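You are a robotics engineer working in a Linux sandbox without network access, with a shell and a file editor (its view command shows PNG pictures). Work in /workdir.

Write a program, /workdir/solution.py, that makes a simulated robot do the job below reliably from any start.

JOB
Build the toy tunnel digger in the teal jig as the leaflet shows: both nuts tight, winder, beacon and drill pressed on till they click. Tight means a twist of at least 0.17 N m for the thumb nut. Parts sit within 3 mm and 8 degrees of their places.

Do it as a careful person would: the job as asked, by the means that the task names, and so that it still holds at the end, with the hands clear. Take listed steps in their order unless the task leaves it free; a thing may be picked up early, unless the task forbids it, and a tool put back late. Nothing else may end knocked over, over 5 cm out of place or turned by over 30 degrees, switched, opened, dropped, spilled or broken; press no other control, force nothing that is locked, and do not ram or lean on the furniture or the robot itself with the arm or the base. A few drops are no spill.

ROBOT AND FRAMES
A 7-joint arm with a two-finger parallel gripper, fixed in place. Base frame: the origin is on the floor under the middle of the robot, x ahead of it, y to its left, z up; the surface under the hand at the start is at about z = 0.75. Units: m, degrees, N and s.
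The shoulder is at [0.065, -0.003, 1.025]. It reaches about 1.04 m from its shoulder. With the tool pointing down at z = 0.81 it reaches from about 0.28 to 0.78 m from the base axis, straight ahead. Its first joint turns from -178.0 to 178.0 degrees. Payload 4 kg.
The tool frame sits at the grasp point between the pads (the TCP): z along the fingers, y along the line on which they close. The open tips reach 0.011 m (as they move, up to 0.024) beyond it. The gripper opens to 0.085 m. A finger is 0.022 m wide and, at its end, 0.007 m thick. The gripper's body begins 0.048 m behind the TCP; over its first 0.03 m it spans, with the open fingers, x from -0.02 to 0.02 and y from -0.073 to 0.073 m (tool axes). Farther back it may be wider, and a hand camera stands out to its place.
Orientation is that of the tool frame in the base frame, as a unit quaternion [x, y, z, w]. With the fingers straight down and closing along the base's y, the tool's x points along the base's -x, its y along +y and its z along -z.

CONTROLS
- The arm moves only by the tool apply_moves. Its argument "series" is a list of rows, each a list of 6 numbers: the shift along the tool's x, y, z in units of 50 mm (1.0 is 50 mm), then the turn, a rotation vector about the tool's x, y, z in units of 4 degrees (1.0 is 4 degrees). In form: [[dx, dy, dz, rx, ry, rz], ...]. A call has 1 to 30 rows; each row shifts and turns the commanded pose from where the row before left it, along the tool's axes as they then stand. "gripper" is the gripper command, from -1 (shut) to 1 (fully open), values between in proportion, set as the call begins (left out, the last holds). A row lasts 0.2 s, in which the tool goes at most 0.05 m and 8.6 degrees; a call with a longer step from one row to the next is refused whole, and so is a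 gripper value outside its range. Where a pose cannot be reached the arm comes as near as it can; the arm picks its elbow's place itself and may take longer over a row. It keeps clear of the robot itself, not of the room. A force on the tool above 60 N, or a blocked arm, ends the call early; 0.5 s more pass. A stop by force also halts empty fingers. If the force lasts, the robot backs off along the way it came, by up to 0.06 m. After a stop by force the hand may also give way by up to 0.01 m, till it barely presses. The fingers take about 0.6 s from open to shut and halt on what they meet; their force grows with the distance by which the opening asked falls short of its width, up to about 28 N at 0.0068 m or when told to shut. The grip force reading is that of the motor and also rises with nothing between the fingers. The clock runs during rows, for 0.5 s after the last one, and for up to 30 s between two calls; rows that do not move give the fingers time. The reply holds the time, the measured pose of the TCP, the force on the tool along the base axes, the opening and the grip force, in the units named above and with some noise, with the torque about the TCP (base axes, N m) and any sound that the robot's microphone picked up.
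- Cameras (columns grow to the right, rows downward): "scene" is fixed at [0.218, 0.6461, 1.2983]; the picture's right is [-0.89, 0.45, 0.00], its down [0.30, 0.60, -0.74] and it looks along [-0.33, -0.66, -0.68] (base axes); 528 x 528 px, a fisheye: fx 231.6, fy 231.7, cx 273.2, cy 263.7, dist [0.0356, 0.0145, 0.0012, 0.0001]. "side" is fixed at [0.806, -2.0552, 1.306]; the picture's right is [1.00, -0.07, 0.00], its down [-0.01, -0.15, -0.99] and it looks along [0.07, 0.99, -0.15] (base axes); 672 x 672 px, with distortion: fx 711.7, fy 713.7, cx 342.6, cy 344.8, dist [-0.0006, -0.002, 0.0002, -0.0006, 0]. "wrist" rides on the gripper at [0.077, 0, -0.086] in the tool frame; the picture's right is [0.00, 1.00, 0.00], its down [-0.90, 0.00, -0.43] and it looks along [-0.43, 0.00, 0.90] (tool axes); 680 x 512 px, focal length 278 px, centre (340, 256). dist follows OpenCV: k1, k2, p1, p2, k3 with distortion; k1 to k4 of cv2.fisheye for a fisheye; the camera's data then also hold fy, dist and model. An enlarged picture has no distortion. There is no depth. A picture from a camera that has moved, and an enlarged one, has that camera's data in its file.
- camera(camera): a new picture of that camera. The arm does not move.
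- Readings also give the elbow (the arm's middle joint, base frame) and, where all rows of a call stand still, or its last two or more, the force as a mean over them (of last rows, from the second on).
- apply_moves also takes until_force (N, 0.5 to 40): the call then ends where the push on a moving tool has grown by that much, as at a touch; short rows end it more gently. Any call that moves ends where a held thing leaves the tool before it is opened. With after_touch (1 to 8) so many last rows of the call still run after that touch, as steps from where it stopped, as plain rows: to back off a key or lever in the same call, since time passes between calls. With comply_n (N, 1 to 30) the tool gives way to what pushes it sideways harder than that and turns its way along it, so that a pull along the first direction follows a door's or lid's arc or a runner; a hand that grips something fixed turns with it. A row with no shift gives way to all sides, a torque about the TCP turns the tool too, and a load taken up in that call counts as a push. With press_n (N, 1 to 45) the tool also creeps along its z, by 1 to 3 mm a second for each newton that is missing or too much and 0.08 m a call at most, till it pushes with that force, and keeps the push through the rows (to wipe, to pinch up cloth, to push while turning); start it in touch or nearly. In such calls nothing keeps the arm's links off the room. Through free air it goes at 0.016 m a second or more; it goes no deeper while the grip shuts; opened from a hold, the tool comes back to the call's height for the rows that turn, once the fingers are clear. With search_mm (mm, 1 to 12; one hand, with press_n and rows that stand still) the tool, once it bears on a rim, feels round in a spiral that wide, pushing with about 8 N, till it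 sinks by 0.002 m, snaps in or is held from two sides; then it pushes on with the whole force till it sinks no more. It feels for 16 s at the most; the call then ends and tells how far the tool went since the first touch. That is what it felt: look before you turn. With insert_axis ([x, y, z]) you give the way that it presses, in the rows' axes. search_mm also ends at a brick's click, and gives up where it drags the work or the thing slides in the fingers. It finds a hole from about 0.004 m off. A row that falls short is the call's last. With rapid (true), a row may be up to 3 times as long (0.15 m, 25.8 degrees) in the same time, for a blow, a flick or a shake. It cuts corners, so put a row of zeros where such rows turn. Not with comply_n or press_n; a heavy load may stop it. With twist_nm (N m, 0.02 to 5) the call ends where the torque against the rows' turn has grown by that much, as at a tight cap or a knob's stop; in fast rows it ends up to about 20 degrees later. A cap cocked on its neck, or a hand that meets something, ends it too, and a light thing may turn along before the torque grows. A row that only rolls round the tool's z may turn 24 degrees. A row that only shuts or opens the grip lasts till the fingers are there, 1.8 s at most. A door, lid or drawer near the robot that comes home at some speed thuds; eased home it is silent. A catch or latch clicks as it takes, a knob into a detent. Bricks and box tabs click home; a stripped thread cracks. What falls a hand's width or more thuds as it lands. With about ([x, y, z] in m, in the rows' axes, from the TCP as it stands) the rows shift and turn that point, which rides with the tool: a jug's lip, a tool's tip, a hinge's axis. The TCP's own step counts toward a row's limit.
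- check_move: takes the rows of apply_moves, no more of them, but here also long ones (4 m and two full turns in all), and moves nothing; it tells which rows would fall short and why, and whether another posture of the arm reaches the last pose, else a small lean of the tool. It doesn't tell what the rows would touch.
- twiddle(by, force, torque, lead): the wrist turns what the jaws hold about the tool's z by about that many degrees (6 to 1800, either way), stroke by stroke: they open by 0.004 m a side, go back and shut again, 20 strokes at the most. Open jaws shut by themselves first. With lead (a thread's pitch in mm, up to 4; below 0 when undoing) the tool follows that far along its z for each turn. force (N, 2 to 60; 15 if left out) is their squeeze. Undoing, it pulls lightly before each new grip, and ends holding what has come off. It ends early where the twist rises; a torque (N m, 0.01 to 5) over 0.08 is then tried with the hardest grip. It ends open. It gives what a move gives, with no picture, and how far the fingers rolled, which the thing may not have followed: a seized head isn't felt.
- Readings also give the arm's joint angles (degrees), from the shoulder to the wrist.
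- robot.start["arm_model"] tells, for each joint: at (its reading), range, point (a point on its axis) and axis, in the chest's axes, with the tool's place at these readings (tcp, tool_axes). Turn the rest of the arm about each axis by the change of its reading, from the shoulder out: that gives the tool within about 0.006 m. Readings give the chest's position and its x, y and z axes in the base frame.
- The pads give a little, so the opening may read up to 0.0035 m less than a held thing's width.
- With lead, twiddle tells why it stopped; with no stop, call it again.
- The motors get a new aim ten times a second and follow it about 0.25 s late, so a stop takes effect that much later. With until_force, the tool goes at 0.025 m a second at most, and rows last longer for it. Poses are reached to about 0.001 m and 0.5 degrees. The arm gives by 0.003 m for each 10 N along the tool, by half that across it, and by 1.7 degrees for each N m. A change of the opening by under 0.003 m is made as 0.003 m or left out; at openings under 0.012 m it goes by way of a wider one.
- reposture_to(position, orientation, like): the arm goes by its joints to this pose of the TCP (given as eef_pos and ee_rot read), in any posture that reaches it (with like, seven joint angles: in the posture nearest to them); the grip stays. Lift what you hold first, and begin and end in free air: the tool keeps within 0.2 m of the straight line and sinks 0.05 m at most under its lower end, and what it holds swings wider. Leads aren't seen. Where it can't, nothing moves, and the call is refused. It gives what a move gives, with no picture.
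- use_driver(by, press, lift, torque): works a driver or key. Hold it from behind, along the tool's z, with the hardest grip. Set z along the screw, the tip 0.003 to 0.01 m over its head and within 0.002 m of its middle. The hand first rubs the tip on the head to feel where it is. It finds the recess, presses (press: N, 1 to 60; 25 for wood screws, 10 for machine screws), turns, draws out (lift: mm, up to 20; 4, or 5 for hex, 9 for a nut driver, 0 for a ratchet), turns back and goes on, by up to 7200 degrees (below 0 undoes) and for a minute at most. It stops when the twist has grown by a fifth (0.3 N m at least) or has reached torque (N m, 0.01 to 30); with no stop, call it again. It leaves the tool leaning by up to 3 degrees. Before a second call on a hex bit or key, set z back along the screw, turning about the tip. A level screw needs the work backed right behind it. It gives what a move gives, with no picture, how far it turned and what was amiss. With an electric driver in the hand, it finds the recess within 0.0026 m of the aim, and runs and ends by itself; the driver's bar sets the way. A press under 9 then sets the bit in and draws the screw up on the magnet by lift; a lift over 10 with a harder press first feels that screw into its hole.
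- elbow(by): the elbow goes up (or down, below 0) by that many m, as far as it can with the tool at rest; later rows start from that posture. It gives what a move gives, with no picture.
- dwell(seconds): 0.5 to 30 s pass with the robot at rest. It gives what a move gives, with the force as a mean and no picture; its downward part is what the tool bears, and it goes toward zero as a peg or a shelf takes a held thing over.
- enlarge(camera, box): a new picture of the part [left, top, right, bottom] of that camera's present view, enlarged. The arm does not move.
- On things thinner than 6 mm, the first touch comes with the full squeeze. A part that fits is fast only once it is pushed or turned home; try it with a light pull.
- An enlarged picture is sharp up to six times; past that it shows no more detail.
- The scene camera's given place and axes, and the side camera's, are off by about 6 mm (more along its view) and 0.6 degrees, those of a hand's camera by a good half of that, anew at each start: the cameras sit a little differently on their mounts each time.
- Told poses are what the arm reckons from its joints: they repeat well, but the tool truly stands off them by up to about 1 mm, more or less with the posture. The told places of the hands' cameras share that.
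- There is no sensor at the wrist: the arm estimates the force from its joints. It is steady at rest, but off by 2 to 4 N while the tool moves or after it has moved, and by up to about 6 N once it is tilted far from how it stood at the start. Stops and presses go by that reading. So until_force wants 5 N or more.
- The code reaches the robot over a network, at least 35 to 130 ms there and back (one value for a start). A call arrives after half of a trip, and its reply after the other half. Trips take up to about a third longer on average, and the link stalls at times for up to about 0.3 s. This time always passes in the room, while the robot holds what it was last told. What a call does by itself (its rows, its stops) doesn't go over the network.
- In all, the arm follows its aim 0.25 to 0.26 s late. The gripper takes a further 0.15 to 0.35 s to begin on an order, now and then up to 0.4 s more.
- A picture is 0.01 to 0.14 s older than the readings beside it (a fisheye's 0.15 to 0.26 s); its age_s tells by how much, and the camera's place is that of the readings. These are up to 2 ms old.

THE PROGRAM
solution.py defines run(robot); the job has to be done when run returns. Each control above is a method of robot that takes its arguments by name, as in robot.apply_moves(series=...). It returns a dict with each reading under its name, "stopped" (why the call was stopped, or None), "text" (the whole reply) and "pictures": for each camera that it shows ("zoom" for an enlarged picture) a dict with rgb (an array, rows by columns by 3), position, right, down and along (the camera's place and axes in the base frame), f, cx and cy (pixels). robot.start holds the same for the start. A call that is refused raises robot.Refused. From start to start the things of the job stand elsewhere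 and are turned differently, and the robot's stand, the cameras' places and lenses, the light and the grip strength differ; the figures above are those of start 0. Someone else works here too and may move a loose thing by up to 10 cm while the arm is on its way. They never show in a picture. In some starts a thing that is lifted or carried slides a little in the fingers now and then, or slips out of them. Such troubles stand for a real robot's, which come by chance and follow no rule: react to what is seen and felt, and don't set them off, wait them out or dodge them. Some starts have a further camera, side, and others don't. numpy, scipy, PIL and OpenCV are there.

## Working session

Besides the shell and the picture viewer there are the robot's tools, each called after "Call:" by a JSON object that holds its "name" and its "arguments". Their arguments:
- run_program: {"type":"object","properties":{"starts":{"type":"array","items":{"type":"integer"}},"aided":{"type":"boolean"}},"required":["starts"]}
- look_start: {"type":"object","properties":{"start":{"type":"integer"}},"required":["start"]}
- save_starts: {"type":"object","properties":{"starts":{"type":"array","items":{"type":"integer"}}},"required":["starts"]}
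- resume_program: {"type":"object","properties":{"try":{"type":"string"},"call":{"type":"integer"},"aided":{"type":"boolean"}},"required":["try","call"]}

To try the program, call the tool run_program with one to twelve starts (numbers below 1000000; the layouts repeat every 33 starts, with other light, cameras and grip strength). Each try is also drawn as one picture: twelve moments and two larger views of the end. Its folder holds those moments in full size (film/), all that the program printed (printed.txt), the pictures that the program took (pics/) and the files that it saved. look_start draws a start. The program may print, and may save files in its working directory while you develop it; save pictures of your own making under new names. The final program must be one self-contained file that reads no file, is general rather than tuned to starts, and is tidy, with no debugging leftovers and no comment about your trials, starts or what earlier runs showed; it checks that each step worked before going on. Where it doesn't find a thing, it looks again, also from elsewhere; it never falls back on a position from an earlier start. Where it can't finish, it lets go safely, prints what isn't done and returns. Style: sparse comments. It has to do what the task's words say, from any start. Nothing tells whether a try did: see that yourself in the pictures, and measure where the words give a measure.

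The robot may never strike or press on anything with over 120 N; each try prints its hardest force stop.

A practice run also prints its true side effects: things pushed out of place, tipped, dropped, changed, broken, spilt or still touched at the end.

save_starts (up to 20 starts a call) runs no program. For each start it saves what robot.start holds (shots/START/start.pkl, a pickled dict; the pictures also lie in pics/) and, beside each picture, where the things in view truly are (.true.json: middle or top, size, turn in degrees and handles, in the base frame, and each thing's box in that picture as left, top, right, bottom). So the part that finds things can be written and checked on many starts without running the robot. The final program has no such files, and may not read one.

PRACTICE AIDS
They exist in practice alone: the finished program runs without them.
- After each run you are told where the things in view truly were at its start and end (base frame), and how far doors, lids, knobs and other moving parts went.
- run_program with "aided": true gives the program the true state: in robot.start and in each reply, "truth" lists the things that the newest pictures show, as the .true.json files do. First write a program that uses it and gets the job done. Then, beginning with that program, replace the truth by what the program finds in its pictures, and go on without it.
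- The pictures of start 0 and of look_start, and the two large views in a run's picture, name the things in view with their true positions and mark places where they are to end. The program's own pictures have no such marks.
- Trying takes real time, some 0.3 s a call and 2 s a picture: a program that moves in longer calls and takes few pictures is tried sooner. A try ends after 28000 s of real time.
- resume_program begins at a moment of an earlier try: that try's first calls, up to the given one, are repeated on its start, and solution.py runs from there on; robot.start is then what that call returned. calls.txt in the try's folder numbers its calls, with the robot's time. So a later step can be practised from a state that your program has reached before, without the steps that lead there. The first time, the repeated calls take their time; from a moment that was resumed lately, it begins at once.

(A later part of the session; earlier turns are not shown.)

```bash
cd /workdir/dev && cat s1_geo.py s2_models.py
```

```text
"""Builds the toy tunnel digger in the teal jig.

Every part is a set of convex solids. These are fitted to the edges in wrist camera pictures to find a part on the bench,
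in the fingers or on the toy, and they also serve to plan grasps that touch nothing else.
Jig frame: x along the jig toward the drill, y away from the robot, z up from the bench.
"""
import collections
import copy
import functools
import itertools

import cv2
import numpy as np
from numpy.linalg import inv
from scipy.spatial import ConvexHull
from scipy.spatial.transform import Rotation

cv2.setNumThreads(1)

MM = 0.001
BENCH = 0.75
EX, EY, EZ = np.eye(3)


# ---------------------------------------------------------------- geometry

def unit(v):
    return v / np.maximum(np.linalg.norm(v, axis=-1, keepdims=True), 1e-12)


def wrap(deg, period=360.0):
    return (deg + period / 2) % period - period / 2


def rot(axis, deg):
    return Rotation.from_rotvec(np.asarray(axis, float) * deg, degrees=True).as_matrix()


def rotvec(R):
    return Rotation.from_matrix(R).as_rotvec(degrees=True)


def pose(p=(0, 0, 0), R=None):
    T = np.eye(4)
    T[:3, 3] = p
    if R is not None:
        T[:3, :3] = R
    return T


def flat(x, y, z, yaw=0.0):
    return pose((x, y, z), rot(EZ, yaw))


def apply(T, pts):
    return np.asarray(pts) @ T[:3, :3].T + T[:3, 3]


def shifted(T, d):
    return pose(T[:3, 3] + d, T[:3, :3])


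def yaw_of(T):
    return np.degrees(np.arctan2(T[1, 0], T[0, 0]))


def angle(a, b):
    return np.degrees(np.arccos(np.clip(unit(a) @ unit(b), -1, 1)))


def gap(A, B):
    return np.linalg.norm(A[:3, 3] - B[:3, 3]), np.linalg.norm(rotvec(A[:3, :3].T @ B[:3, :3]))


def turn_onto(a, b):
    return rot(unit(np.cross(a, b)), angle(a, b))


# ---------------------------------------------------------------- shapes (given in mm)

def box(x, y, z, bevel=0.0):
    corners = np.array(list(itertools.product(x, y, z)), float)
    if not bevel:
        return corners
    inward = np.sign(corners.mean(0) - corners) * bevel
    return np.vstack([corners + inward * (1 - e) for e in np.eye(3)])


def along(axis, pts):
    return np.roll(pts, (axis + 1) % 3, axis=1)


def lathe(profile, at=(0, 0), axis=2, n=24):
    a = np.arange(n) * 2 * np.pi / n
    return along(axis, np.vstack([np.c_[at[0] + r * np.cos(a), at[1] + r * np.sin(a), np.full(n, h)] for r, h in profile]))


def rod(r, span, at=(0, 0), axis=2, tip=0.0, n=24):
    top = [(r, span[1] - tip), (r - tip, span[1])] if tip else [(r, span[1])]
    return lathe([(r, span[0])] + top, at, axis, n)


def prism(outline, span, axis):
    return along(axis, np.array([(a, b, h) for h in span for a, b in outline], float))


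def mirrored(solids, axis):
    return solids + [pts * (1 - 2 * np.eye(3)[axis]) for pts in solids]


def paint(colour, *solids):
    return [(colour, pts) for pts in solids]


def ring(r, h, at=(0, 0), axis=2, side=1, n=24):
    return lathe([(r, h)], at, axis, n), side * np.eye(3)[axis]


class Solid:
    def __init__(self, colour, pts):
        self.colour, self.pts = colour, pts * MM
        hull = ConvexHull(pts)
        eq = hull.equations
        face = np.argmax(np.abs(eq[:, None] - eq[None]).max(2) < 1e-5, axis=1)
        self.planes = eq[np.unique(face)] * [1, 1, 1, MM]
        self.triangles = self.pts[hull.simplices]
        self.edges = [(*np.delete(tri, k), eq[i, :3], eq[j, :3])
                      for i, tri in enumerate(hull.simplices) for k, j in enumerate(hull.neighbors[i]) if face[i] < face[j]]


class Shape:
    """Convex solids, with points spread along their edges, along marks drawn on them and over their skin."""

    def __init__(self, solids, marks=(), pitch=1.2, skin=2.5):
        self.solids = [Solid(c, p) for c, p in solids]
        self.corners = np.vstack([s.pts for s in self.solids])
        self.lo, self.hi = self.corners.min(0), self.corners.max(0)
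        self.middle, self.radius = (self.lo + self.hi) / 2, np.linalg.norm(self.hi - self.lo) / 2
        self.planes = np.vstack([s.planes for s in self.solids])
        self.first = np.cumsum([0] + [len(s.planes) for s in self.solids[:-1]])
        self.spread_edges(marks, pitch * MM)
        self.spread_skin(skin * MM)
        pts = np.vstack([[s.pts.mean(0) for s in self.solids], self.corners, self.edge])
        self.probes = pts[np.unique(np.round(pts / (1.6 * pitch * MM)), axis=0, return_index=True)[1]]

    def spread_edges(self, marks, step):
        rows = [(s.pts[i], s.pts[j], n1, n2, n1 @ n2 < 0.55) for s in self.solids for i, j, n1, n2 in s.edges]
        rows += [(a * MM, b * MM, n, n, True) for pts, n in marks for a, b in zip(pts, np.roll(pts, 1, 0))]
        a, b, n1, n2, sharp = map(np.array, zip(*rows))
        count = np.maximum(1, np.round(np.linalg.norm(b - a, axis=1) / step)).astype(int)
        k = np.repeat(np.arange(len(a)), count)
        edge = a[k] + (b - a)[k] * np.concatenate([(np.arange(c) + 0.5) / c for c in count])[:, None]
        keep = np.all([self.depth(edge + (0.15 * p[k] - 0.05 * q[k]) * MM) > 0 for p, q in ((n1, n2), (n2, n1))], 0)
        k = k[keep]
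        self.edge, self.tangent, self.n1, self.n2, self.sharp = edge[keep], unit(b - a)[k], n1[k], n2[k], sharp[k]

    def spread_skin(self, step):
        rng = np.random.default_rng(0)
        pts, colours = [], []
        for s in self.solids:
            tri = s.triangles
            area = np.linalg.norm(np.cross(tri[:, 1] - tri[:, 0], tri[:, 2] - tri[:, 0]), axis=1) / 2
            n = int(area.sum() / step ** 2) + 4
            pts.append(np.einsum('nk,nkd->nd', rng.dirichlet([1, 1, 1], n), tri[rng.choice(len(tri), n, p=area / area.sum())]))
            colours += [s.colour] * n
        pts = np.vstack(pts)
        keep = rng.permutation(np.flatnonzero(self.depth(pts) > -0.1 * MM))
        self.skin, self.skin_colour = pts[keep], np.array(colours)[keep]

    def depth(self, pts):
        """Distance of points from the shape, never too large; below zero inside."""
        return np.maximum.reduceat(pts @ self.planes[:, :3].T + self.planes[:, 3], self.first, axis=1).min(1)

    def bounds(self, T):
        middle, half = apply(T, self.middle), np.abs(T[:3, :3]) @ (self.hi - self.middle)
        return middle - half, middle + half

    def hides(self, pts, eye, grow=-0.15 * MM):
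        out = np.zeros(len(pts), bool)
        ray = eye - pts + 1e-9
        ends = (self.lo - abs(grow) - pts) / ray, (self.hi + abs(grow) - pts) / ray
        near = np.minimum(*ends).max(1, initial=0) < np.maximum(*ends).min(1, initial=1)
        if near.any():
            height = pts[near] @ self.planes[:, :3].T + self.planes[:, 3] - grow
            slope = ray[near] @ self.planes[:, :3].T + 1e-12
            t = -height / slope
            enter = np.maximum.reduceat(np.where(slope < 0, t, 0), self.first, axis=1)
            leave = np.minimum.reduceat(np.where(slope > 0, t, 1), self.first, axis=1)
            out[near] = (np.maximum(enter, 0) < np.minimum(leave, 1)).any(1)
        return out

    def facing_edges(self, eye):
        ray = eye - self.edge
        a, b = (ray * self.n1).sum(1) > 0, (ray * self.n2).sum(1) > 0
        return np.flatnonzero((a != b) | (a & b & self.sharp))


def clearance(shape, T, obstacles, most=0.02):
    """The least distance of a shape from (shape, pose) pairs, up to most."""
    lo, hi = shape.bounds(T)
    for other, place in obstacles:
        a, b = other.bounds(place)
        if (a - hi).max() < most and (lo - b).max() < most:
            between = inv(T) @ place
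            for solid, pts in ((shape, apply(between, other.probes)), (other, apply(inv(between), shape.probes))):
                pts = pts[((pts > solid.lo - most) & (pts < solid.hi + most)).all(1)]
                if len(pts):
                    most = min(most, solid.depth(pts).min())
            if most < 0:
                break
    return most


# ---------------------------------------------------------------- the hand, the jig and the parts

def finger_reach(width):
    return (np.sqrt(57.15 ** 2 - (width / MM / 2 - 5.5) ** 2) - 32.9) * MM


@functools.cache
def hand_at(mm, camera):
    y, z = mm / 2, finger_reach(mm * MM) / MM
    finger = [box((-11, 11), (y, y + 7), (z - 38, z)),
              prism([(y + 7, z - 3), (y + 11, z - 8), (y + 15, z - 36), (y + 7, z - 36)], (-8, 8), 0),
              prism([(y + 5, z - 36), (y + 16, z - 36), (y + 33, z - 50), (y + 33, z - 62), (y / 3 + 46, -102), (20, -102)],
                    (-14, 14), 0),
              prism([(y + 4, z - 42), (y + 10, z - 38), (y + 19, z - 44), (20, -86), (6, -86)], (-19.5, 19.5), 0)]
    body = [box((-20, 20), (-37, 37), (-80, -52)), rod(44, (-350, -76), n=12), box((-58, 0), (-18, 18), (-120, -76))]
    if camera:
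        body += [box((30, 102), (-16, 16), (-130, -94)), box((30, 76), (-47, 47), (-168, -130))]
    return Shape(paint('black', *mirrored(finger, 1), *body), pitch=3, skin=30)


def hand_shape(width, camera=True):
    return hand_at(int(round(width / MM)), camera)


def block(x, y, z):
    return Shape(paint('wood', box(x, y, z) / MM), pitch=60, skin=400)


@functools.cache
def bulk(shape):
    return block(*zip(shape.lo, shape.hi)) if len(shape.solids) > 1 else shape


def peg_shape(r, height):
    return Shape(paint('steel', rod(r, (0, height), tip=0.42 * r, n=16)), pitch=0.5, skin=1)


def jig_shape():
    ends = prism([(10, 96), (36.9, 96), (40.2, 98.5), (40.2, 100), (10, 100)], (-19.9, 19.9), 1)
    sides = prism([(28.9, 10), (28.9, 33.7), (30.9, 37.2), (35.9, 37.2), (35.9, 10)], (-24.8, 24.8), 0)
    return Shape(paint('teal', box((-94.8, 94.8), (-23.9, 23.9), (10, 28.1)), *mirrored([ends], 0), *mirrored([sides], 1))
                 + paint('steel', box((-114.4, 114.4), (-54.2, 54.2), (0, 10))))


def leaflet_shape():
    return Shape(paint('white', prism([(0, 0), (150, 260), (240, 0)], (-210, 210), 0)), pitch=5, skin=20)


def chassis_shape():
    walls = [prism([(10.4, a), (29.5 - 1.3 * p, a), (29.5, a + p), (29.5, b - q), (29.5 - 1.3 * q, b), (10.4, b)], (25.1, 28), 1)
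             for a, b, p, q in ((-95, -69.8, 0, 1.9), (-62.2, 62.2, 1.9, 1.9), (69.8, 95, 1.9, 0))]
    walls += [box((-95, 95), (25.1, 28), (3, 10.4)), box((-52, -28), (16.8, 19.2), (3, 10.5))]
    body = [box((-95, 95), (-28, 28), (0, 3)), *mirrored([box((92.1, 95), (-25.1, 25.1), (3, 29.5))], 0)]
    body += [box(x, (-12, 12), (3, 10.5)) for x in ((-61.2, -58.8), (-21.2, -18.8))]
    for x in ((56.1, 59.1), (82.1, 85.1)):
        body.append(box(x, (-12, 12), (3, 33.6)))
        walls.append(prism([(4.5, 33.6), (4.5, 38.6), (6.5, 41.6), (12, 41.6), (12, 33.6)], x, 0))
    studs = ((-82, 69), (0, 69), (33, 35.8))
    return Shape(paint('black', *body, *mirrored(walls, 1), *[rod(5.5, (3, 19.6), (x, 0), n=16) for x, _ in studs])
                 + paint('steel', *[rod(3, (19.6, top), (x, 0), tip=1.3, n=16) for x, top in studs]))


def axle_shape():
    wheel = lathe([(25.8, 31.1), (26.9, 32.6), (26.9, 42), (25.8, 43.5)], axis=1, n=32)
    return Shape(paint('black', *mirrored([wheel], 1)) + paint('steel', rod(3, (-31.1, 31.1), axis=1, n=16)))


def motor_shape():
    return Shape(paint('white', box((-18, 18), (-16, 16), (0, 44.7), 1.5)) + paint('steel', rod(2.5, (44.7, 65), tip=1, n=16)),
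                 [ring(10.6, 16 * side, (24.3, 0), 1, side) for side in (-1, 1)])


def gear_shape(colour, teeth, r, hub):
    half = [(r - 2.8, -2.4), (r, -0.6), (r, 0.6), (r - 2.8, 2.4)]
    pair = prism(half + [(-a, b) for a, b in half], (0, 6), 2)
    return Shape(paint(colour, *[pair @ rot(EZ, 360 * k / teeth) for k in range(teeth // 2)], rod(hub, (6, 22))), [ring(3.5, 22)])


def shaft_shape():
    return Shape(paint('green', rod(11, (-44, -34), axis=0), rod(7, (-26, -5), axis=0), rod(10, (25, 28.5), axis=0),
                       rod(7, (28.5, 44), axis=0, tip=1.2)) + paint('steel', rod(4, (-34, 25), axis=0, n=16)))


def rest_shape():
    posts = [box(x, y, z) for x in ((-32.4, -28.8), (3, 6.6)) for y, z in (((0, 12), (7.5, 18)), ((4.3, 12), (18, 26.5)))]
    return Shape(paint('wood', box((-45, 14), (-20, 20), (0, 7.5)), *mirrored(posts, 1)))


def shell_shape():
    side = [box((-95, 95), (6.4, 28), (0, 12)), box((42.8, 69.2), (13.2, 17.6), (25.4, 31.2)),
            rod(4, (25.4, 40), (19, 18.5), tip=1.2)]
    return Shape(paint('yellow', box((-95, 95), (-28, 28), (12, 25.4)), box((-95, -92), (-6.4, 6.4), (0, 12)), *mirrored(side, 1),
                       *[box(x, (-17.6, 17.6), (25.4, 31.2)) for x in ((38.4, 42.8), (69.2, 73.6))]),
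                 [ring(r, 25.4, (x, 0)) for x, r in ((-82, 3.8), (-40, 4.55), (0, 3.8))])


def winder_shape():
    half = [(15.7, 5), (22.8, 14.9), (30.2, 14.9), (32.5, 12.2)]
    wing = prism(half + [(a, -b) for a, b in half], (-2.4, 2.4), 1)
    return Shape(paint('steel', rod(9, (0, 3.5)), rod(7, (3.5, 15.7)), wing))


def seat_shape():
    return Shape(paint('red', box((-12, 12), (-12, 12), (0, 14.2), 0.9), box((-12, -6), (-12, 12), (0, 30.2), 0.9)))


def cab_shape():
    side = [box((19.3, 22), (-22, 19.3), (0, 15.8)), box((16.3, 22), (16.3, 22), (15.8, 37.1))]
    return Shape(paint('orange', box((-22, 22), (-22, 22), (37.1, 41.7), 0.5), rod(3, (41.7, 48), tip=1, n=16),
                       *[p @ rot(EZ, 90 * k) for p in side for k in range(4)]))


def pipe_shape():
    return Shape(paint('grey', rod(8.5, (0, 3)), rod(7, (3, 46))), [ring(4.55, 46)])


def nut_shape():
    return Shape(paint('yellow', rod(12.4, (0, 14))), [ring(3.25, 14), ring(4.2, 0, side=-1)])


def beacon_shape():
    return Shape(paint('blue', lathe([(9, 0), (9, 14), (7, 18), (3, 20)])))


def drill_shape():
    return Shape(paint('brown', lathe([(40.5, 0), (2.5, 97.7)], axis=0, n=6) @ rot(EX, 30)))
```

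```bash
cd /workdir/dev && cat s3_vision.py s4_arm.py
```

```text
# ---------------------------------------------------------------- pictures

TOLD_MOUNT = pose((0.0769, 0, -0.0865), np.array([[0, -0.90277, -0.43013], [1, 0, 0], [0, -0.43013, 0.90277]]))
# hue, its tolerance, least saturation
HUES = {'teal': (183, 22, 0.22), 'blue': (218, 22, 0.3), 'green': (128, 30, 0.3), 'yellow': (47, 13, 0.5),
        'orange': (22, 13, 0.5), 'red': (3, 14, 0.35), 'brown': (10, 40, 0.12), 'wood': (35, 15, 0.3)}
PLAIN = ('white', 'grey', 'steel')


def nudge(T, d, about):
    """T shifted by d[:3] and turned by d[3:] (radians) about a point."""
    R = Rotation.from_rotvec(d[3:]).as_matrix()
    return pose(about + R @ (T[:3, 3] - about) + d[:3], R @ T[:3, :3])


def some(k, most):
    return k[np.linspace(0, len(k) - 1, min(most, len(k))).astype(int)]


def sample(image, px):
    return cv2.remap(image, np.asarray(px, np.float32), None, cv2.INTER_NEAREST)


def packed(px):
    """Pixel places as single numbers that can be added."""
    return np.int32(np.rint(px).clip(-9000, 9000) @ [1, 65536])


def ramp(x, a, b):
    return np.clip((x - a) / (b - a), 0, 1)


class View:
    """A wrist camera picture with the tool's pose; the lens sits at eye.mount in the tool frame."""

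    def __init__(self, picture, eye, width):
        axes = np.array([picture['right'], picture['down'], picture['along']], float).T
        self.tool = pose(picture['position'], Rotation.from_matrix(axes).as_matrix()) @ inv(TOLD_MOUNT)
        self.eye, self.width = eye, width
        self.f, self.centre = picture['f'], np.array([picture['cx'], picture['cy']]) - 0.5
        self.rgb = np.asarray(picture['rgb'])
        self.size = np.array(self.rgb.shape[1::-1])

    @property
    def cam(self):
        return self.tool @ self.eye.mount

    def project(self, pts):
        q = apply(inv(self.cam), pts)
        return self.centre + self.f * q[..., :2] / np.maximum(q[..., 2:], 1e-3)

    def inside(self, px, border=3):
        fits = (px >= border) & (px <= self.size - 1 - border)
        return fits[..., 0] & fits[..., 1]

    def scale(self, point):
        """Pixels per metre at a point."""
        return self.f / max(apply(inv(self.cam), point)[2], 0.03)

    def on_level(self, px, z):
        ray = np.concatenate([(px - self.centre) / self.f, np.ones_like(px[..., :1])], -1) @ self.cam[:3, :3].T
        return self.cam[:3, 3] + ray * (z - self.cam[2, 3]) / np.minimum(ray[..., 2:], -1e-3)

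    @functools.lru_cache(6)
    def smooth(self, sigma):
        return cv2.GaussianBlur(np.float32(self.rgb), (0, 0), sigma)

    def grain(self):
        return np.median(np.abs(self.rgb - self.smooth(1.0))[::3, ::3]) + 0.25

    @functools.lru_cache(18)
    def colour(self, name):
        """How well each pixel suits a colour, from 0 to 1."""
        h, s, v = cv2.split(cv2.cvtColor(self.smooth(1.4) / self.eye.white, cv2.COLOR_RGB2HSV))
        v = v / np.percentile(v[::8, ::8], 85)
        if name in HUES:
            hue, wide, least = HUES[name]
            suits = ramp(np.abs(wrap(h - hue)), wide * 1.3, wide * 0.8) * ramp(s, least * 0.7, least * 1.1)
            if name == 'brown':
                return suits * ramp(v, 0.75, 0.6) * ramp(s, 0.7, 0.55)
            return suits * ramp(s * v, 0.04, 0.08)
        low, high = {'black': (-1, 0.45), 'grey': (0.15, 0.9), 'white': (0.35, 9), 'steel': (0.05, 9)}[name]
        return ramp(s * v, 0.3, 0.15) * ramp(v, low, low + 0.1) * ramp(v, high + 0.1, high - 0.1)

    def lines(self):
        """Thin edges; each pixel holds the cosine and sine of twice the edge's angle, weighted by its clearness."""
        img = self.smooth(1.3)
        gx, gy, wx, wy = [cv2.Sobel(i, -1, *d, scale=0.125) for i in (img, self.smooth(4.0)) for d in ((1, 0), (0, 1))]
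        thin = cv2.Canny(np.int16(gx * 64), np.int16(gy * 64), 8, 8, L2gradient=True) > 0
        xx, yy, xy, wide, light = [cv2.transform(g, np.ones((1, 3))) for g in (gx * gx, gy * gy, gx * gy, wx * gx + wy * gy, img)]
        floor = (0.6 * self.grain + 0.3 + 0.006 * light) ** 4
        power = xx + yy + 1e-6
        return np.dstack([xx - yy, 2 * xy]) * (thin * ramp(wide / power, 0.8, 0.55) * power / (power ** 2 + floor))[..., None]

    @functools.lru_cache(12)
    def directions(self, blur):
        """The thin edges spread by blur pixels, as vectors of length up to 1."""
        field = cv2.GaussianBlur(self.lines, (0, 0), blur) * float(2.5 * blur)
        return field / np.maximum(cv2.magnitude(*cv2.split(field)), 1)[..., None]

    def apart_from(self, known):
        """The same view without the edges that known things account for."""
        view, keep = copy.copy(self), np.ones(self.size[::-1], np.uint8)
        for thing in known:
            for point, px in zip(*self.edges(*thing, [other for other in known if other is not thing])[:2]):
                cv2.circle(keep, tuple(map(int, px.round())), int(0.8 * MM * self.scale(point) + 1), 0, -1)
        view.lines = self.lines * keep[..., None]
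        return view

    def showing(self, shape, T, local, others):
        """Which of the shape's own points lie in the picture with nothing in front of them."""
        pts, lens = apply(T, local), self.cam[:3, 3]
        k = np.flatnonzero(self.inside(self.project(pts)))
        for solid, place, grow in [(shape, T, -0.15), (hand_shape(self.width, False), self.tool, 0.5), *[(*o, 0.3) for o in others]]:
            back = inv(place)
            k = k[~solid.hides(apply(back, pts[k]), apply(back, lens), grow * MM)]
        return k

    def edges(self, shape, T, others=(), most=2500):
        """Points on the shape's edges that should show, with their places and normals in the picture."""
        k = shape.facing_edges(apply(inv(T), self.cam[:3, 3]))
        k = some(k[self.inside(self.project(apply(T, shape.edge[k])))], most)
        k = k[self.showing(shape, T, shape.edge[k], others)]
        pts = apply(T, shape.edge[k])
        px = self.project(pts)
        run = unit(self.project(pts + 1e-4 * shape.tangent[k] @ T[:3, :3].T) - px)
        return pts, px, np.c_[-run[:, 1], run[:, 0]]

    def offsets(self, px, normal, reach):
        """How far along each normal the clearest nearby edge lies, in pixels, and how clear it is (0 to 1)."""
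        step = max(1.0, reach / 8)
        s = np.arange(-int(reach / step) - 2, int(reach / step) + 3) * step
        img = self.smooth(0.7 * 2.0 ** np.round(np.log2(step)))
        run = np.c_[normal[:, 1], -normal[:, 0]]
        lines = [(px + run * t * step)[:, None] + normal[:, None] * s[:, None] for t in (-2, -1, 0, 1, 2)]
        strip = np.mean([cv2.remap(img, line.astype(np.float32), None, cv2.INTER_LINEAR, borderMode=cv2.BORDER_REPLICATE)
                         for line in lines], 0)
        rise = np.linalg.norm(strip[:, 2:] - strip[:, :-2], axis=2) / 2
        floor = 1.5 * self.grain / step + 0.5 + 0.015 * strip[:, 2:-2].mean(2)
        mid = rise[:, 1:-1]
        clear = mid ** 2 / (mid ** 2 + floor ** 2) * (mid >= rise[:, 2:]) * (mid >= rise[:, :-2])
        i = np.argmax(clear * mid ** 0.3 * np.exp(-(s[2:-2] / reach) ** 2), axis=1)
        rows = np.arange(len(px))
        a, b, c = rise[rows, i], rise[rows, i + 1], rise[rows, i + 2]
        return s[i + 2] + step * np.clip((a - c) / (2 * np.minimum(a - 2 * b + c, -1e-6)), -0.5, 0.5), clear[rows, i]

    def measure(self, shape, T, reach, others=()):
        """Edge points, the direction in which each is measured, its miss in metres and its weight."""
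        pts, px, normal = self.edges(shape, T, others)
        if len(pts) < 3:
            return pts[:0], pts[:0], np.zeros(0), np.zeros(0)
        scale = self.scale(pts.mean(0))
        reach = max(reach * scale, 2.0)
        miss, clear = self.offsets(px, normal, reach)
        q = apply(inv(self.cam), pts)
        way = np.c_[normal, -(normal * q[:, :2]).sum(1) / q[:, 2]] @ self.cam[:3, :3].T
        trust = min(1, 200 / len(pts)) / 6 / max(0.12 * MM, reach / scale / 5) ** 2
        return pts, way, miss * q[:, 2] / self.f, trust * clear * np.clip(1 - (miss / reach) ** 2, 0, 1) ** 2

    def scan(self, shape, T, shifts, blur, others=(), most=200):
        """How well edges and colours agree with the shape under each shift, and how many edge points show."""
        pts, px, normal = self.edges(shape, T, others, most)
        skin = self.showing(shape, T, shape.skin[:min(most, 600)], others)
        if len(pts) < 8:
            return np.zeros(len(shifts)), 0
        middle = pts.mean(0)
        moved = packed(self.project(middle + shifts) - self.project(middle))[:, None]

        def under(image, points):
            places = (moved + packed(points))[..., None].view(np.int16)
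            return cv2.remap(image, places, None, cv2.INTER_NEAREST).reshape(len(shifts), -1)
        blur = 2.0 ** (np.round(2 * np.log2(max(blur * self.scale(middle), 1.2))) / 2)
        edges = under(self.directions(blur), px) @ np.complex64((normal @ [1, 1j]) ** 2).view(np.float32) / len(px)
        spots, names = self.project(apply(T, shape.skin[skin])), shape.skin_colour[skin]
        colours = sum(under(self.colour(name), spots[names == name]).sum(1) for name in set(names))
        return np.maximum(edges, 0) * (0.15 + 0.85 * (colours + 0.7) / (len(skin) + 1)), len(pts)


def fit(views, shape, T, slack, others=(), axes=np.eye(3), reaches=(2.5, 1.5, 1, 0.6, 0.4), about=None, prior=None):
    """The pose at which the shape's edges lie best on the pictures'; slack (mm, degrees, along axes) ties it to the prior."""
    prior = T if prior is None else prior
    about = apply(prior, shape.middle) if about is None else about
    pivot = apply(inv(prior), about)
    spread = np.kron(np.eye(2), axes) * np.r_[np.array(slack[:3]) * MM, np.radians(slack[3:])].clip(1e-6)
    tie = inv(spread @ spread.T)
    for reach in reaches:
        centre = apply(T, pivot)
        H, b = tie.copy(), -tie @ np.r_[centre - about, np.radians(rotvec(T[:3, :3] @ prior[:3, :3].T))]
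        for view in views:
            pts, way, miss, weight = view.measure(shape, T, reach * MM, others)
            J = np.c_[way, np.cross(pts - centre, way)]
            H += J.T @ (J * weight[:, None])
            b += J.T @ (weight * miss)
        T = nudge(T, np.linalg.solve(H, b), centre)
    return T


def agreement(views, shape, T, others=()):
    """How well the pictures show the shape at this pose (0 to 1), and on how many edge points that rests."""
    scores, counts = zip(*[view.scan(shape, T, np.zeros((1, 3)), 0.3 * MM, others, 2500) for view in views])
    return float(np.ravel(scores) @ counts) / max(sum(counts), 1), max(counts)


def grid(half, step, axes=(EX, EY)):
    ticks = np.arange(-round(half / step), round(half / step) + 1) * step
    return np.array(list(itertools.product(ticks, repeat=len(axes)))) @ np.array(axes)


def best_of(views, shape, poses, shifts, blur, others=(), keep=1, most=200):
    """The best few of the poses, each under its best shift."""
    found = []
    for T in poses:
        scores, counts = zip(*[view.scan(shape, T, shifts, blur, others, most) for view in views])
        total = np.array(counts) @ np.array(scores) / (sum(counts) + 15)
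        found.append((total.max(), shifted(T, shifts[total.argmax()])))
    return sorted(found, key=lambda f: -f[0])[:keep]


def turned(shape, T, angles, axis=EZ):
    return [nudge(T, np.r_[0, 0, 0, np.radians(a) * axis], apply(T, shape.middle)) for a in angles]


def covered(view, things):
    """A mask of the pixels that the hand and the given (shape, pose) pairs take up."""
    mask = np.zeros(view.size[::-1], np.uint8)
    for shape, T in [(hand_shape(view.width, False), view.tool), *things]:
        for solid in shape.solids:
            pts = apply(T, solid.pts)
            if apply(inv(view.cam), pts)[:, 2].min() > 0.01:
                cv2.fillConvexPoly(mask, cv2.convexHull(np.rint(view.project(pts)).astype(np.int32)), 1)
    return cv2.dilate(mask, np.ones((7, 7))) > 0


def likely_spots(views, shape, area, height, known, most):
    """Places over an area (frame, corners) where the pictures show the shape's colour and nothing known accounts for it."""
    (frame, lo, hi), cell, colour = area, 0.003, shape.solids[0].colour
    x, y = np.meshgrid(np.arange(lo[0], hi[0], cell), np.arange(lo[1], hi[1], cell))
    pts = apply(frame, np.dstack([x, y, np.full_like(x, height)]))
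    total, seen = np.zeros((*x.shape, 3), np.float32), np.zeros(x.shape)
    for view in views:
        px = view.project(pts)
        below = apply(inv(frame), view.on_level(px, frame[2, 3]))[..., :2]
        sign = (view.colour(colour) * ~covered(view, known))[..., None] * [1, 0, 0]
        if colour in PLAIN:
            sign = sign[..., :1] * np.dstack([np.linalg.norm(view.lines, axis=2), view.lines]) * 4
        fair = ((below > lo) & (below < hi)).all(2, keepdims=True)
        total += sample(cv2.blur(np.float32(sign), (5, 5)), px) * fair
        seen += view.inside(px)
    heap = cv2.GaussianBlur(total / np.maximum(seen, 1)[..., None], (0, 0), 0.35 * shape.radius / cell)
    heap = heap[..., 0] - 0.7 * np.hypot(heap[..., 1], heap[..., 2])
    peaks = (heap >= cv2.dilate(heap, np.ones((int(0.8 * shape.radius / cell) + 2,) * 2))) & (heap > 0.012)
    return pts[peaks][np.argsort(-heap[peaks])[:most]]


def bench_edge(views, frame, outward, span, known, far=0.8):
    """How far from the frame's origin the light bench top ends in a direction."""
    distances, run = np.arange(0.1, far, 0.002), np.cross(EZ, outward)
    pts = distances[:, None, None] * outward + np.linspace(*span, 80)[:, None] * run
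    steps = []
    for view in views:
        inner, outer = [view.project(apply(frame, pts + d * outward)) for d in (-0.004, 0.004)]
        free = view.smooth(1.0).mean(2) * ~covered(view, known)
        a, b = sample(free, inner), sample(free, outer)
        steps.append(np.ma.masked_where(a * b == 0, (a - b) / (a + b + 20)))
    steps = np.ma.hstack(steps)
    drop = np.array([np.percentile(row.compressed(), 25) if row.count() > 25 else 0 for row in steps])
    clear = np.flatnonzero(drop > max(0.04, 0.5 * drop.max()))
    return distances[clear[0]] + 0.003 if len(clear) else far


def seeing(views, shape, T, most):
    """The views that show the most of a shape, in the finest detail."""
    pts = apply(T, shape.skin[:40])
    share = [v.inside(v.project(pts)).mean() ** 2 * v.scale(pts.mean(0)) ** 0.3 for v in views]
    return [views[k] for k in np.argsort(share)[::-1][:most] if share[k] > 0]


def settle(views, shape, T, spread, turn, others=(), about=None):
    """The shape's pose when it stands level with T, within spread (m) and turn (degrees) of it."""
    step, seen = max(spread / 10, 0.6 * MM), min(shape.radius, 0.06)
    count = int(np.radians(turn) * seen / (1.5 * step) + 0.5)
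    _, T = best_of(views, shape, turned(shape, T, np.linspace(-turn, turn, 2 * count + 1) * (count > 0)), grid(spread, step), 0.6 * step, others)[0]
    return fit(views, shape, T, (3, 3, 0, 0, 0, turn), others, reaches=(step / MM + 0.7, 1, 0.6, 0.4), about=about)


def calibrate(eye, stands, shape, T):
    """Fits the camera's mount and a fixed shape's pose to groups of views, each taken in one posture of the arm."""
    seen = [(views, settle(views, shape, T, 0.025, 3)) for views in stands]
    seen = [(views, S) for views, S in seen if agreement(views, shape, S)[0] > 0.2]
    spread = np.r_[[20 * MM] * 2, 1.5 * MM, 1e-6, 1e-6, 0.1, [6 * MM] * 3, [0.01] * 3, ([0.4 * MM] * 3 + [0.001] * 3) * len(seen)]
    total = np.zeros(len(spread))
    total[2] = T[2, 3] - BENCH
    total[6:12] = *(eye.mount - TOLD_MOUNT)[:3, 3], *np.radians(rotvec((eye.mount @ inv(TOLD_MOUNT))[:3, :3]))
    for k, (views, S) in enumerate(seen):
        lens, R = views[0].cam[:3, 3], S[:3, :3] @ T[:3, :3].T
        total[12 + 6 * k:18 + 6 * k] = *(S[:3, 3] - lens - R @ (T[:3, 3] - lens)), *np.radians(rotvec(R))
    for reach in (2.5, 2.5, 2, 1.5, 1, 0.7, 0.5, 0.4):
        H, b = np.diag(spread ** -2.0), -total / spread ** 2
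        for k, (views, _) in enumerate(seen):
            own = slice(12 + 6 * k, 18 + 6 * k)
            for view in views:
                lens, R = view.cam[:3, 3], view.tool[:3, :3]
                pts, way, miss, weight = view.measure(shape, nudge(T, total[own], lens), reach * MM)
                J = np.zeros((len(pts), len(spread)))
                J[:, own] = np.c_[way, np.cross(pts - lens, way)]
                J[:, :12] = np.c_[way, np.cross(pts - T[:3, 3], way), -way @ R, -np.cross(pts - lens, way) @ R]
                H += J.T @ (J * weight[:, None])
                b += J.T @ (weight * miss)
        step = np.linalg.solve(H, b)
        total += step
        T, eye.mount = nudge(T, step[:6], T[:3, 3]), nudge(eye.mount, step[6:12], eye.mount[:3, 3])
    return T


# ---------------------------------------------------------------- the arm

SHOULDER = np.array([0.06, 0, 1.025])
UPPER_ARM, FOREARM, WRIST = 0.4208, 0.3143, 0.3095
FULL_REACH = 0.722
DOWN = np.diag([-1.0, 1, -1])
STILL = [0.0] * 6


def azimuth(p):
    return np.degrees(np.arctan2(p[1] - SHOULDER[1], p[0] - SHOULDER[0]))


def wrist_of(T):
    return T[..., :3, 3] - WRIST * T[..., :3, 2]


def posture(T):
    """With the elbow up: the wrist's distance from the shoulder, its bend, its roll and how far the bend is from downward."""
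    w = wrist_of(T) - SHOULDER
    d = np.linalg.norm(w, axis=-1)
    rise = np.arcsin(w[..., 2] / d) + np.arccos(np.clip((UPPER_ARM ** 2 + d * d - FOREARM ** 2) / (2 * UPPER_ARM * d), -1, 1))
    upper = np.cos(rise)[..., None] * unit(w * [1, 1, 0]) + np.sin(rise)[..., None] * EZ
    fore = unit(w - UPPER_ARM * upper)
    side = unit(np.cross(EZ, w))
    twist = np.degrees(np.arctan2(*[(way * T[..., :3, 2]).sum(-1) for way in (side, np.cross(side, fore))]))
    fore = np.einsum('...i,...ij->...j', fore, T[..., :3, :3])
    return d, angle(fore, EZ), np.degrees(np.arctan2(fore[..., 1], fore[..., 0])), np.abs(twist)


def strain(T):
    """How awkward tool poses are for the arm; endless where it can't work in them."""
    d, bend, roll, twist = posture(T)
    tilt = angle(T[..., :3, 2], -EZ)
    cost = tilt / 60 + np.abs(roll) / 400 + ramp(np.abs(roll), 120, 158) + ramp(d, 0.68, FULL_REACH)
    cost += ramp(twist, 45, 97) + ramp(bend, 35, 22) + 3 * ramp(d, FULL_REACH - 0.012, FULL_REACH - 0.006)
    works = (d > 0.28) & (d < FULL_REACH - 0.003) & (bend > 22) & (bend < 110) & (np.abs(roll) < 155) & (tilt < 62) & (twist < 97)
    return np.where(works, cost, np.inf)


def passable(path):
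    """Whether the wrist keeps away from its straight position and its stops."""
    _, bend, roll, twist = posture(np.array(path))
    return bend.min() > 19 and twist.max() < 105 and np.abs(roll).max() < 168


def workable(T):
    """Whether the arm can still take a pose that has drifted from what was planned."""
    return passable([T]) and posture(T)[0] < FULL_REACH + 0.004


def within_reach(T):
    w = wrist_of(T) - SHOULDER
    r = np.hypot(*w[:2])
    return shifted(T, w * [1, 1, 0] * (np.clip(r, 0.24, np.sqrt(max(FULL_REACH ** 2 - w[2] ** 2, 0.06))) / r - 1))


def line(A, B, step=0.045, turn=8.0):
    d, a = gap(A, B)
    spin = rotvec(A[:3, :3].T @ B[:3, :3])
    return [pose(A[:3, 3] + (B[:3, 3] - A[:3, 3]) * s, A[:3, :3] @ rot(spin, s))
            for s in np.linspace(0, 1, int(max(d / step, a / turn)) + 2)[1:]]


def swing(corners, step, turn, upright):
    """Poses along a polyline, turning the way round that the wrist allows; upright (0 to 1) lessens the lean midway."""
    ends = corners[0], corners[-1]
    leans = [rotvec(turn_onto(-EZ, T[:3, 2])) for T in ends]
    yaws = [yaw_of(rot(lean, -1) @ T[:3, :3] @ DOWN) for lean, T in zip(leans, ends)]
    wanted = posture(ends[1])[2] - posture(ends[0])[2] + wrap(azimuth(wrist_of(ends[1])) - azimuth(wrist_of(ends[0])))
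    spin = wanted + wrap(yaws[1] - yaws[0] - wanted)
    pts = np.array([T[:3, 3] for T in corners])
    run = np.r_[0, np.cumsum(np.linalg.norm(np.diff(pts, axis=0), axis=1) + 1e-9)]
    count = int(max(run[-1] / step, np.hypot(spin, np.linalg.norm(leans[1] - leans[0]) + 90 * upright) / turn)) + 2
    return [pose([np.interp(s * run[-1], run, c) for c in pts.T],
                 rot(leans[0] + (leans[1] - leans[0]) * s, 1 - upright * np.sin(np.pi * s)) @ rot(EZ, yaws[0] + spin * s) @ DOWN) for s in np.linspace(0, 1, count)]


class Arm:
    """Moves in the base frame. The robot goes on from its commanded pose, so that pose is tracked as aim."""

    def __init__(self, robot):
        self.robot = robot
        self.mount, self.white = TOLD_MOUNT, np.full(3, 255, np.float32)
        self.sounds, self.emptied = [], False
        self.read(robot.start)
        self.aim = self.tool

    def read(self, reply):
        self.reply = reply
        self.tool = pose(reply['eef_pos'], Rotation.from_quat(reply['ee_rot']).as_matrix())
        self.width, self.force = reply['gripper_width'], np.array(reply['wrist_force'])
        self.sounds += [row for row in reply.get('text', '').splitlines() if row.startswith('heard')]
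        self.emptied |= 'left the tool' in str(reply.get('stopped'))
        return reply

    def run(self, path, rest=0, **options):
        """Follows the poses; tells whether it got to the last."""
        rows, ends, T = [], [], self.aim
        for corner in path:
            for nxt in line(T, corner, 0.0499, 8.5):
                step = inv(T) @ nxt
                rows.append([*map(float, step[:3, 3] / 0.05), *map(float, rotvec(step[:3, :3]) / 4)])
                ends.append(T := nxt)
        rows, ends = rows + [STILL] * rest, ends + [T] * rest
        for first in range(0, len(rows), 30):
            reply = self.read(self.robot.apply_moves(series=rows[first:first + 30], **options))
            self.aim = ends[:first + 30][-1]
            d, a = gap(self.aim, self.tool)
            if reply['stopped'] or d > 0.006 or a > 3:
                self.aim = self.tool
                return False
        return True

    def trim(self):
        """At rest in free air, draws the tracked aim toward the tool: after a stop the two can differ."""
        d, a = gap(self.aim, self.tool)
        shift = (self.tool - self.aim)[:3, 3] * (0.6 if d < 1.5 * MM else 1)
        turn = np.radians(rotvec(self.tool[:3, :3] @ self.aim[:3, :3].T)) * (0.5 if a < 1 else 1)
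        self.aim = nudge(self.aim, np.r_[shift, turn], self.aim[:3, 3])

    def glide(self, path):
        """Follows a path through free air, keeping the elbow up."""
        count = -(-len(path) // 16)
        for k in range(count):
            if not self.run(path[k * len(path) // count:(k + 1) * len(path) // count], rest=2 * (k == count - 1)):
                return False
            if abs(self.reply['joint angles'][2]) > 22:
                self.read(self.robot.elbow(by=0.15))
        self.trim()
        return True

    def feel(self, end, step=0.002, force=6.0):
        """Moves straight on till something resists; tells whether nothing did."""
        return self.run(line(self.aim, end, step), rest=1, until_force=force)

    def steer(self, via, end, step=0.002):
        """Feels its way through via to end, taking out on the way what the arm is off by."""
        for goal in (shifted(via, 2.5 * MM * unit(via[:3, 3] - end[:3, 3])), via):
            if not self.feel(goal, 0.005):
                return False
            self.trim()
        return self.run(line(via, end, step), rest=1, until_force=6)

    def grope(self, way):
        """Feels round for a hole; if it finds none, it backs off."""
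        reply = self.read(self.robot.apply_moves(series=[STILL] * 2, press_n=7, search_mm=3.5,
                                                 insert_axis=[float(c) for c in way @ self.tool[:3, :3]]))
        log('  grope', extra(reply)[:70])  #D
        self.aim = self.tool
        if 'measured' not in str(reply['stopped']):
            self.run([shifted(self.aim, -0.01 * way)], rest=2)
            self.aim = self.tool

    def roll(self, by, step, **options):
        """Turns about the tool's z, clockwise from above; tells whether it went all the way."""
        count = int(abs(by) / step) + 1
        reply = self.read(self.robot.apply_moves(series=[[0, 0, 0, 0, 0, float(by / count / 4)]] * count, **options))
        self.aim = self.tool if reply['stopped'] else self.aim @ flat(0, 0, 0, by)
        return not reply['stopped']

    def open_to(self, width):
        self.run([], rest=1, gripper=float(np.clip(width / 0.0425 - 1, -1, 1)))

    def photo(self, points=None, margin=0.01):
        """A wrist picture, enlarged so that it just holds the points."""
        if points is None:
            return View(self.robot.camera(camera='wrist')['pictures']['wrist'], self, self.width)
        whole = self.robot.start['pictures']['wrist']
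        size = np.array(whole['rgb'].shape[1::-1], float)
        q = apply(inv(self.tool @ self.mount), points)
        depth = np.maximum(q[:, 2:], 0.03)
        px = [whole['cx'], whole['cy']] + whole['f'] * q[:, :2] / depth
        lo, hi = (px - whole['f'] * margin / depth).min(0).clip(0, size), (px + whole['f'] * margin / depth).max(0).clip(0, size)
        span = size * np.clip(((hi - lo) / size).max(), 1 / 6, 1)
        corner = np.clip((lo + hi - span) / 2, 0, size - span)
        reply = self.robot.enlarge(camera='wrist', box=[int(round(c)) for c in (*corner, *(corner + span))])
        return View(reply['pictures']['zoom'], self, self.width)

    def facing(self, point, distance, lean, spin, side):
        """The tool's pose that has a point in the clear part of the picture, leaning outward, the camera spun from the far side."""
        R = rot(EZ, azimuth(point)) @ rot(EX, side) @ rot(EY, -lean) @ rot(EZ, 180 + spin) @ DOWN
        return pose(point - R @ apply(self.mount, distance * unit(np.array([0, -0.3, 1]))), R)
```

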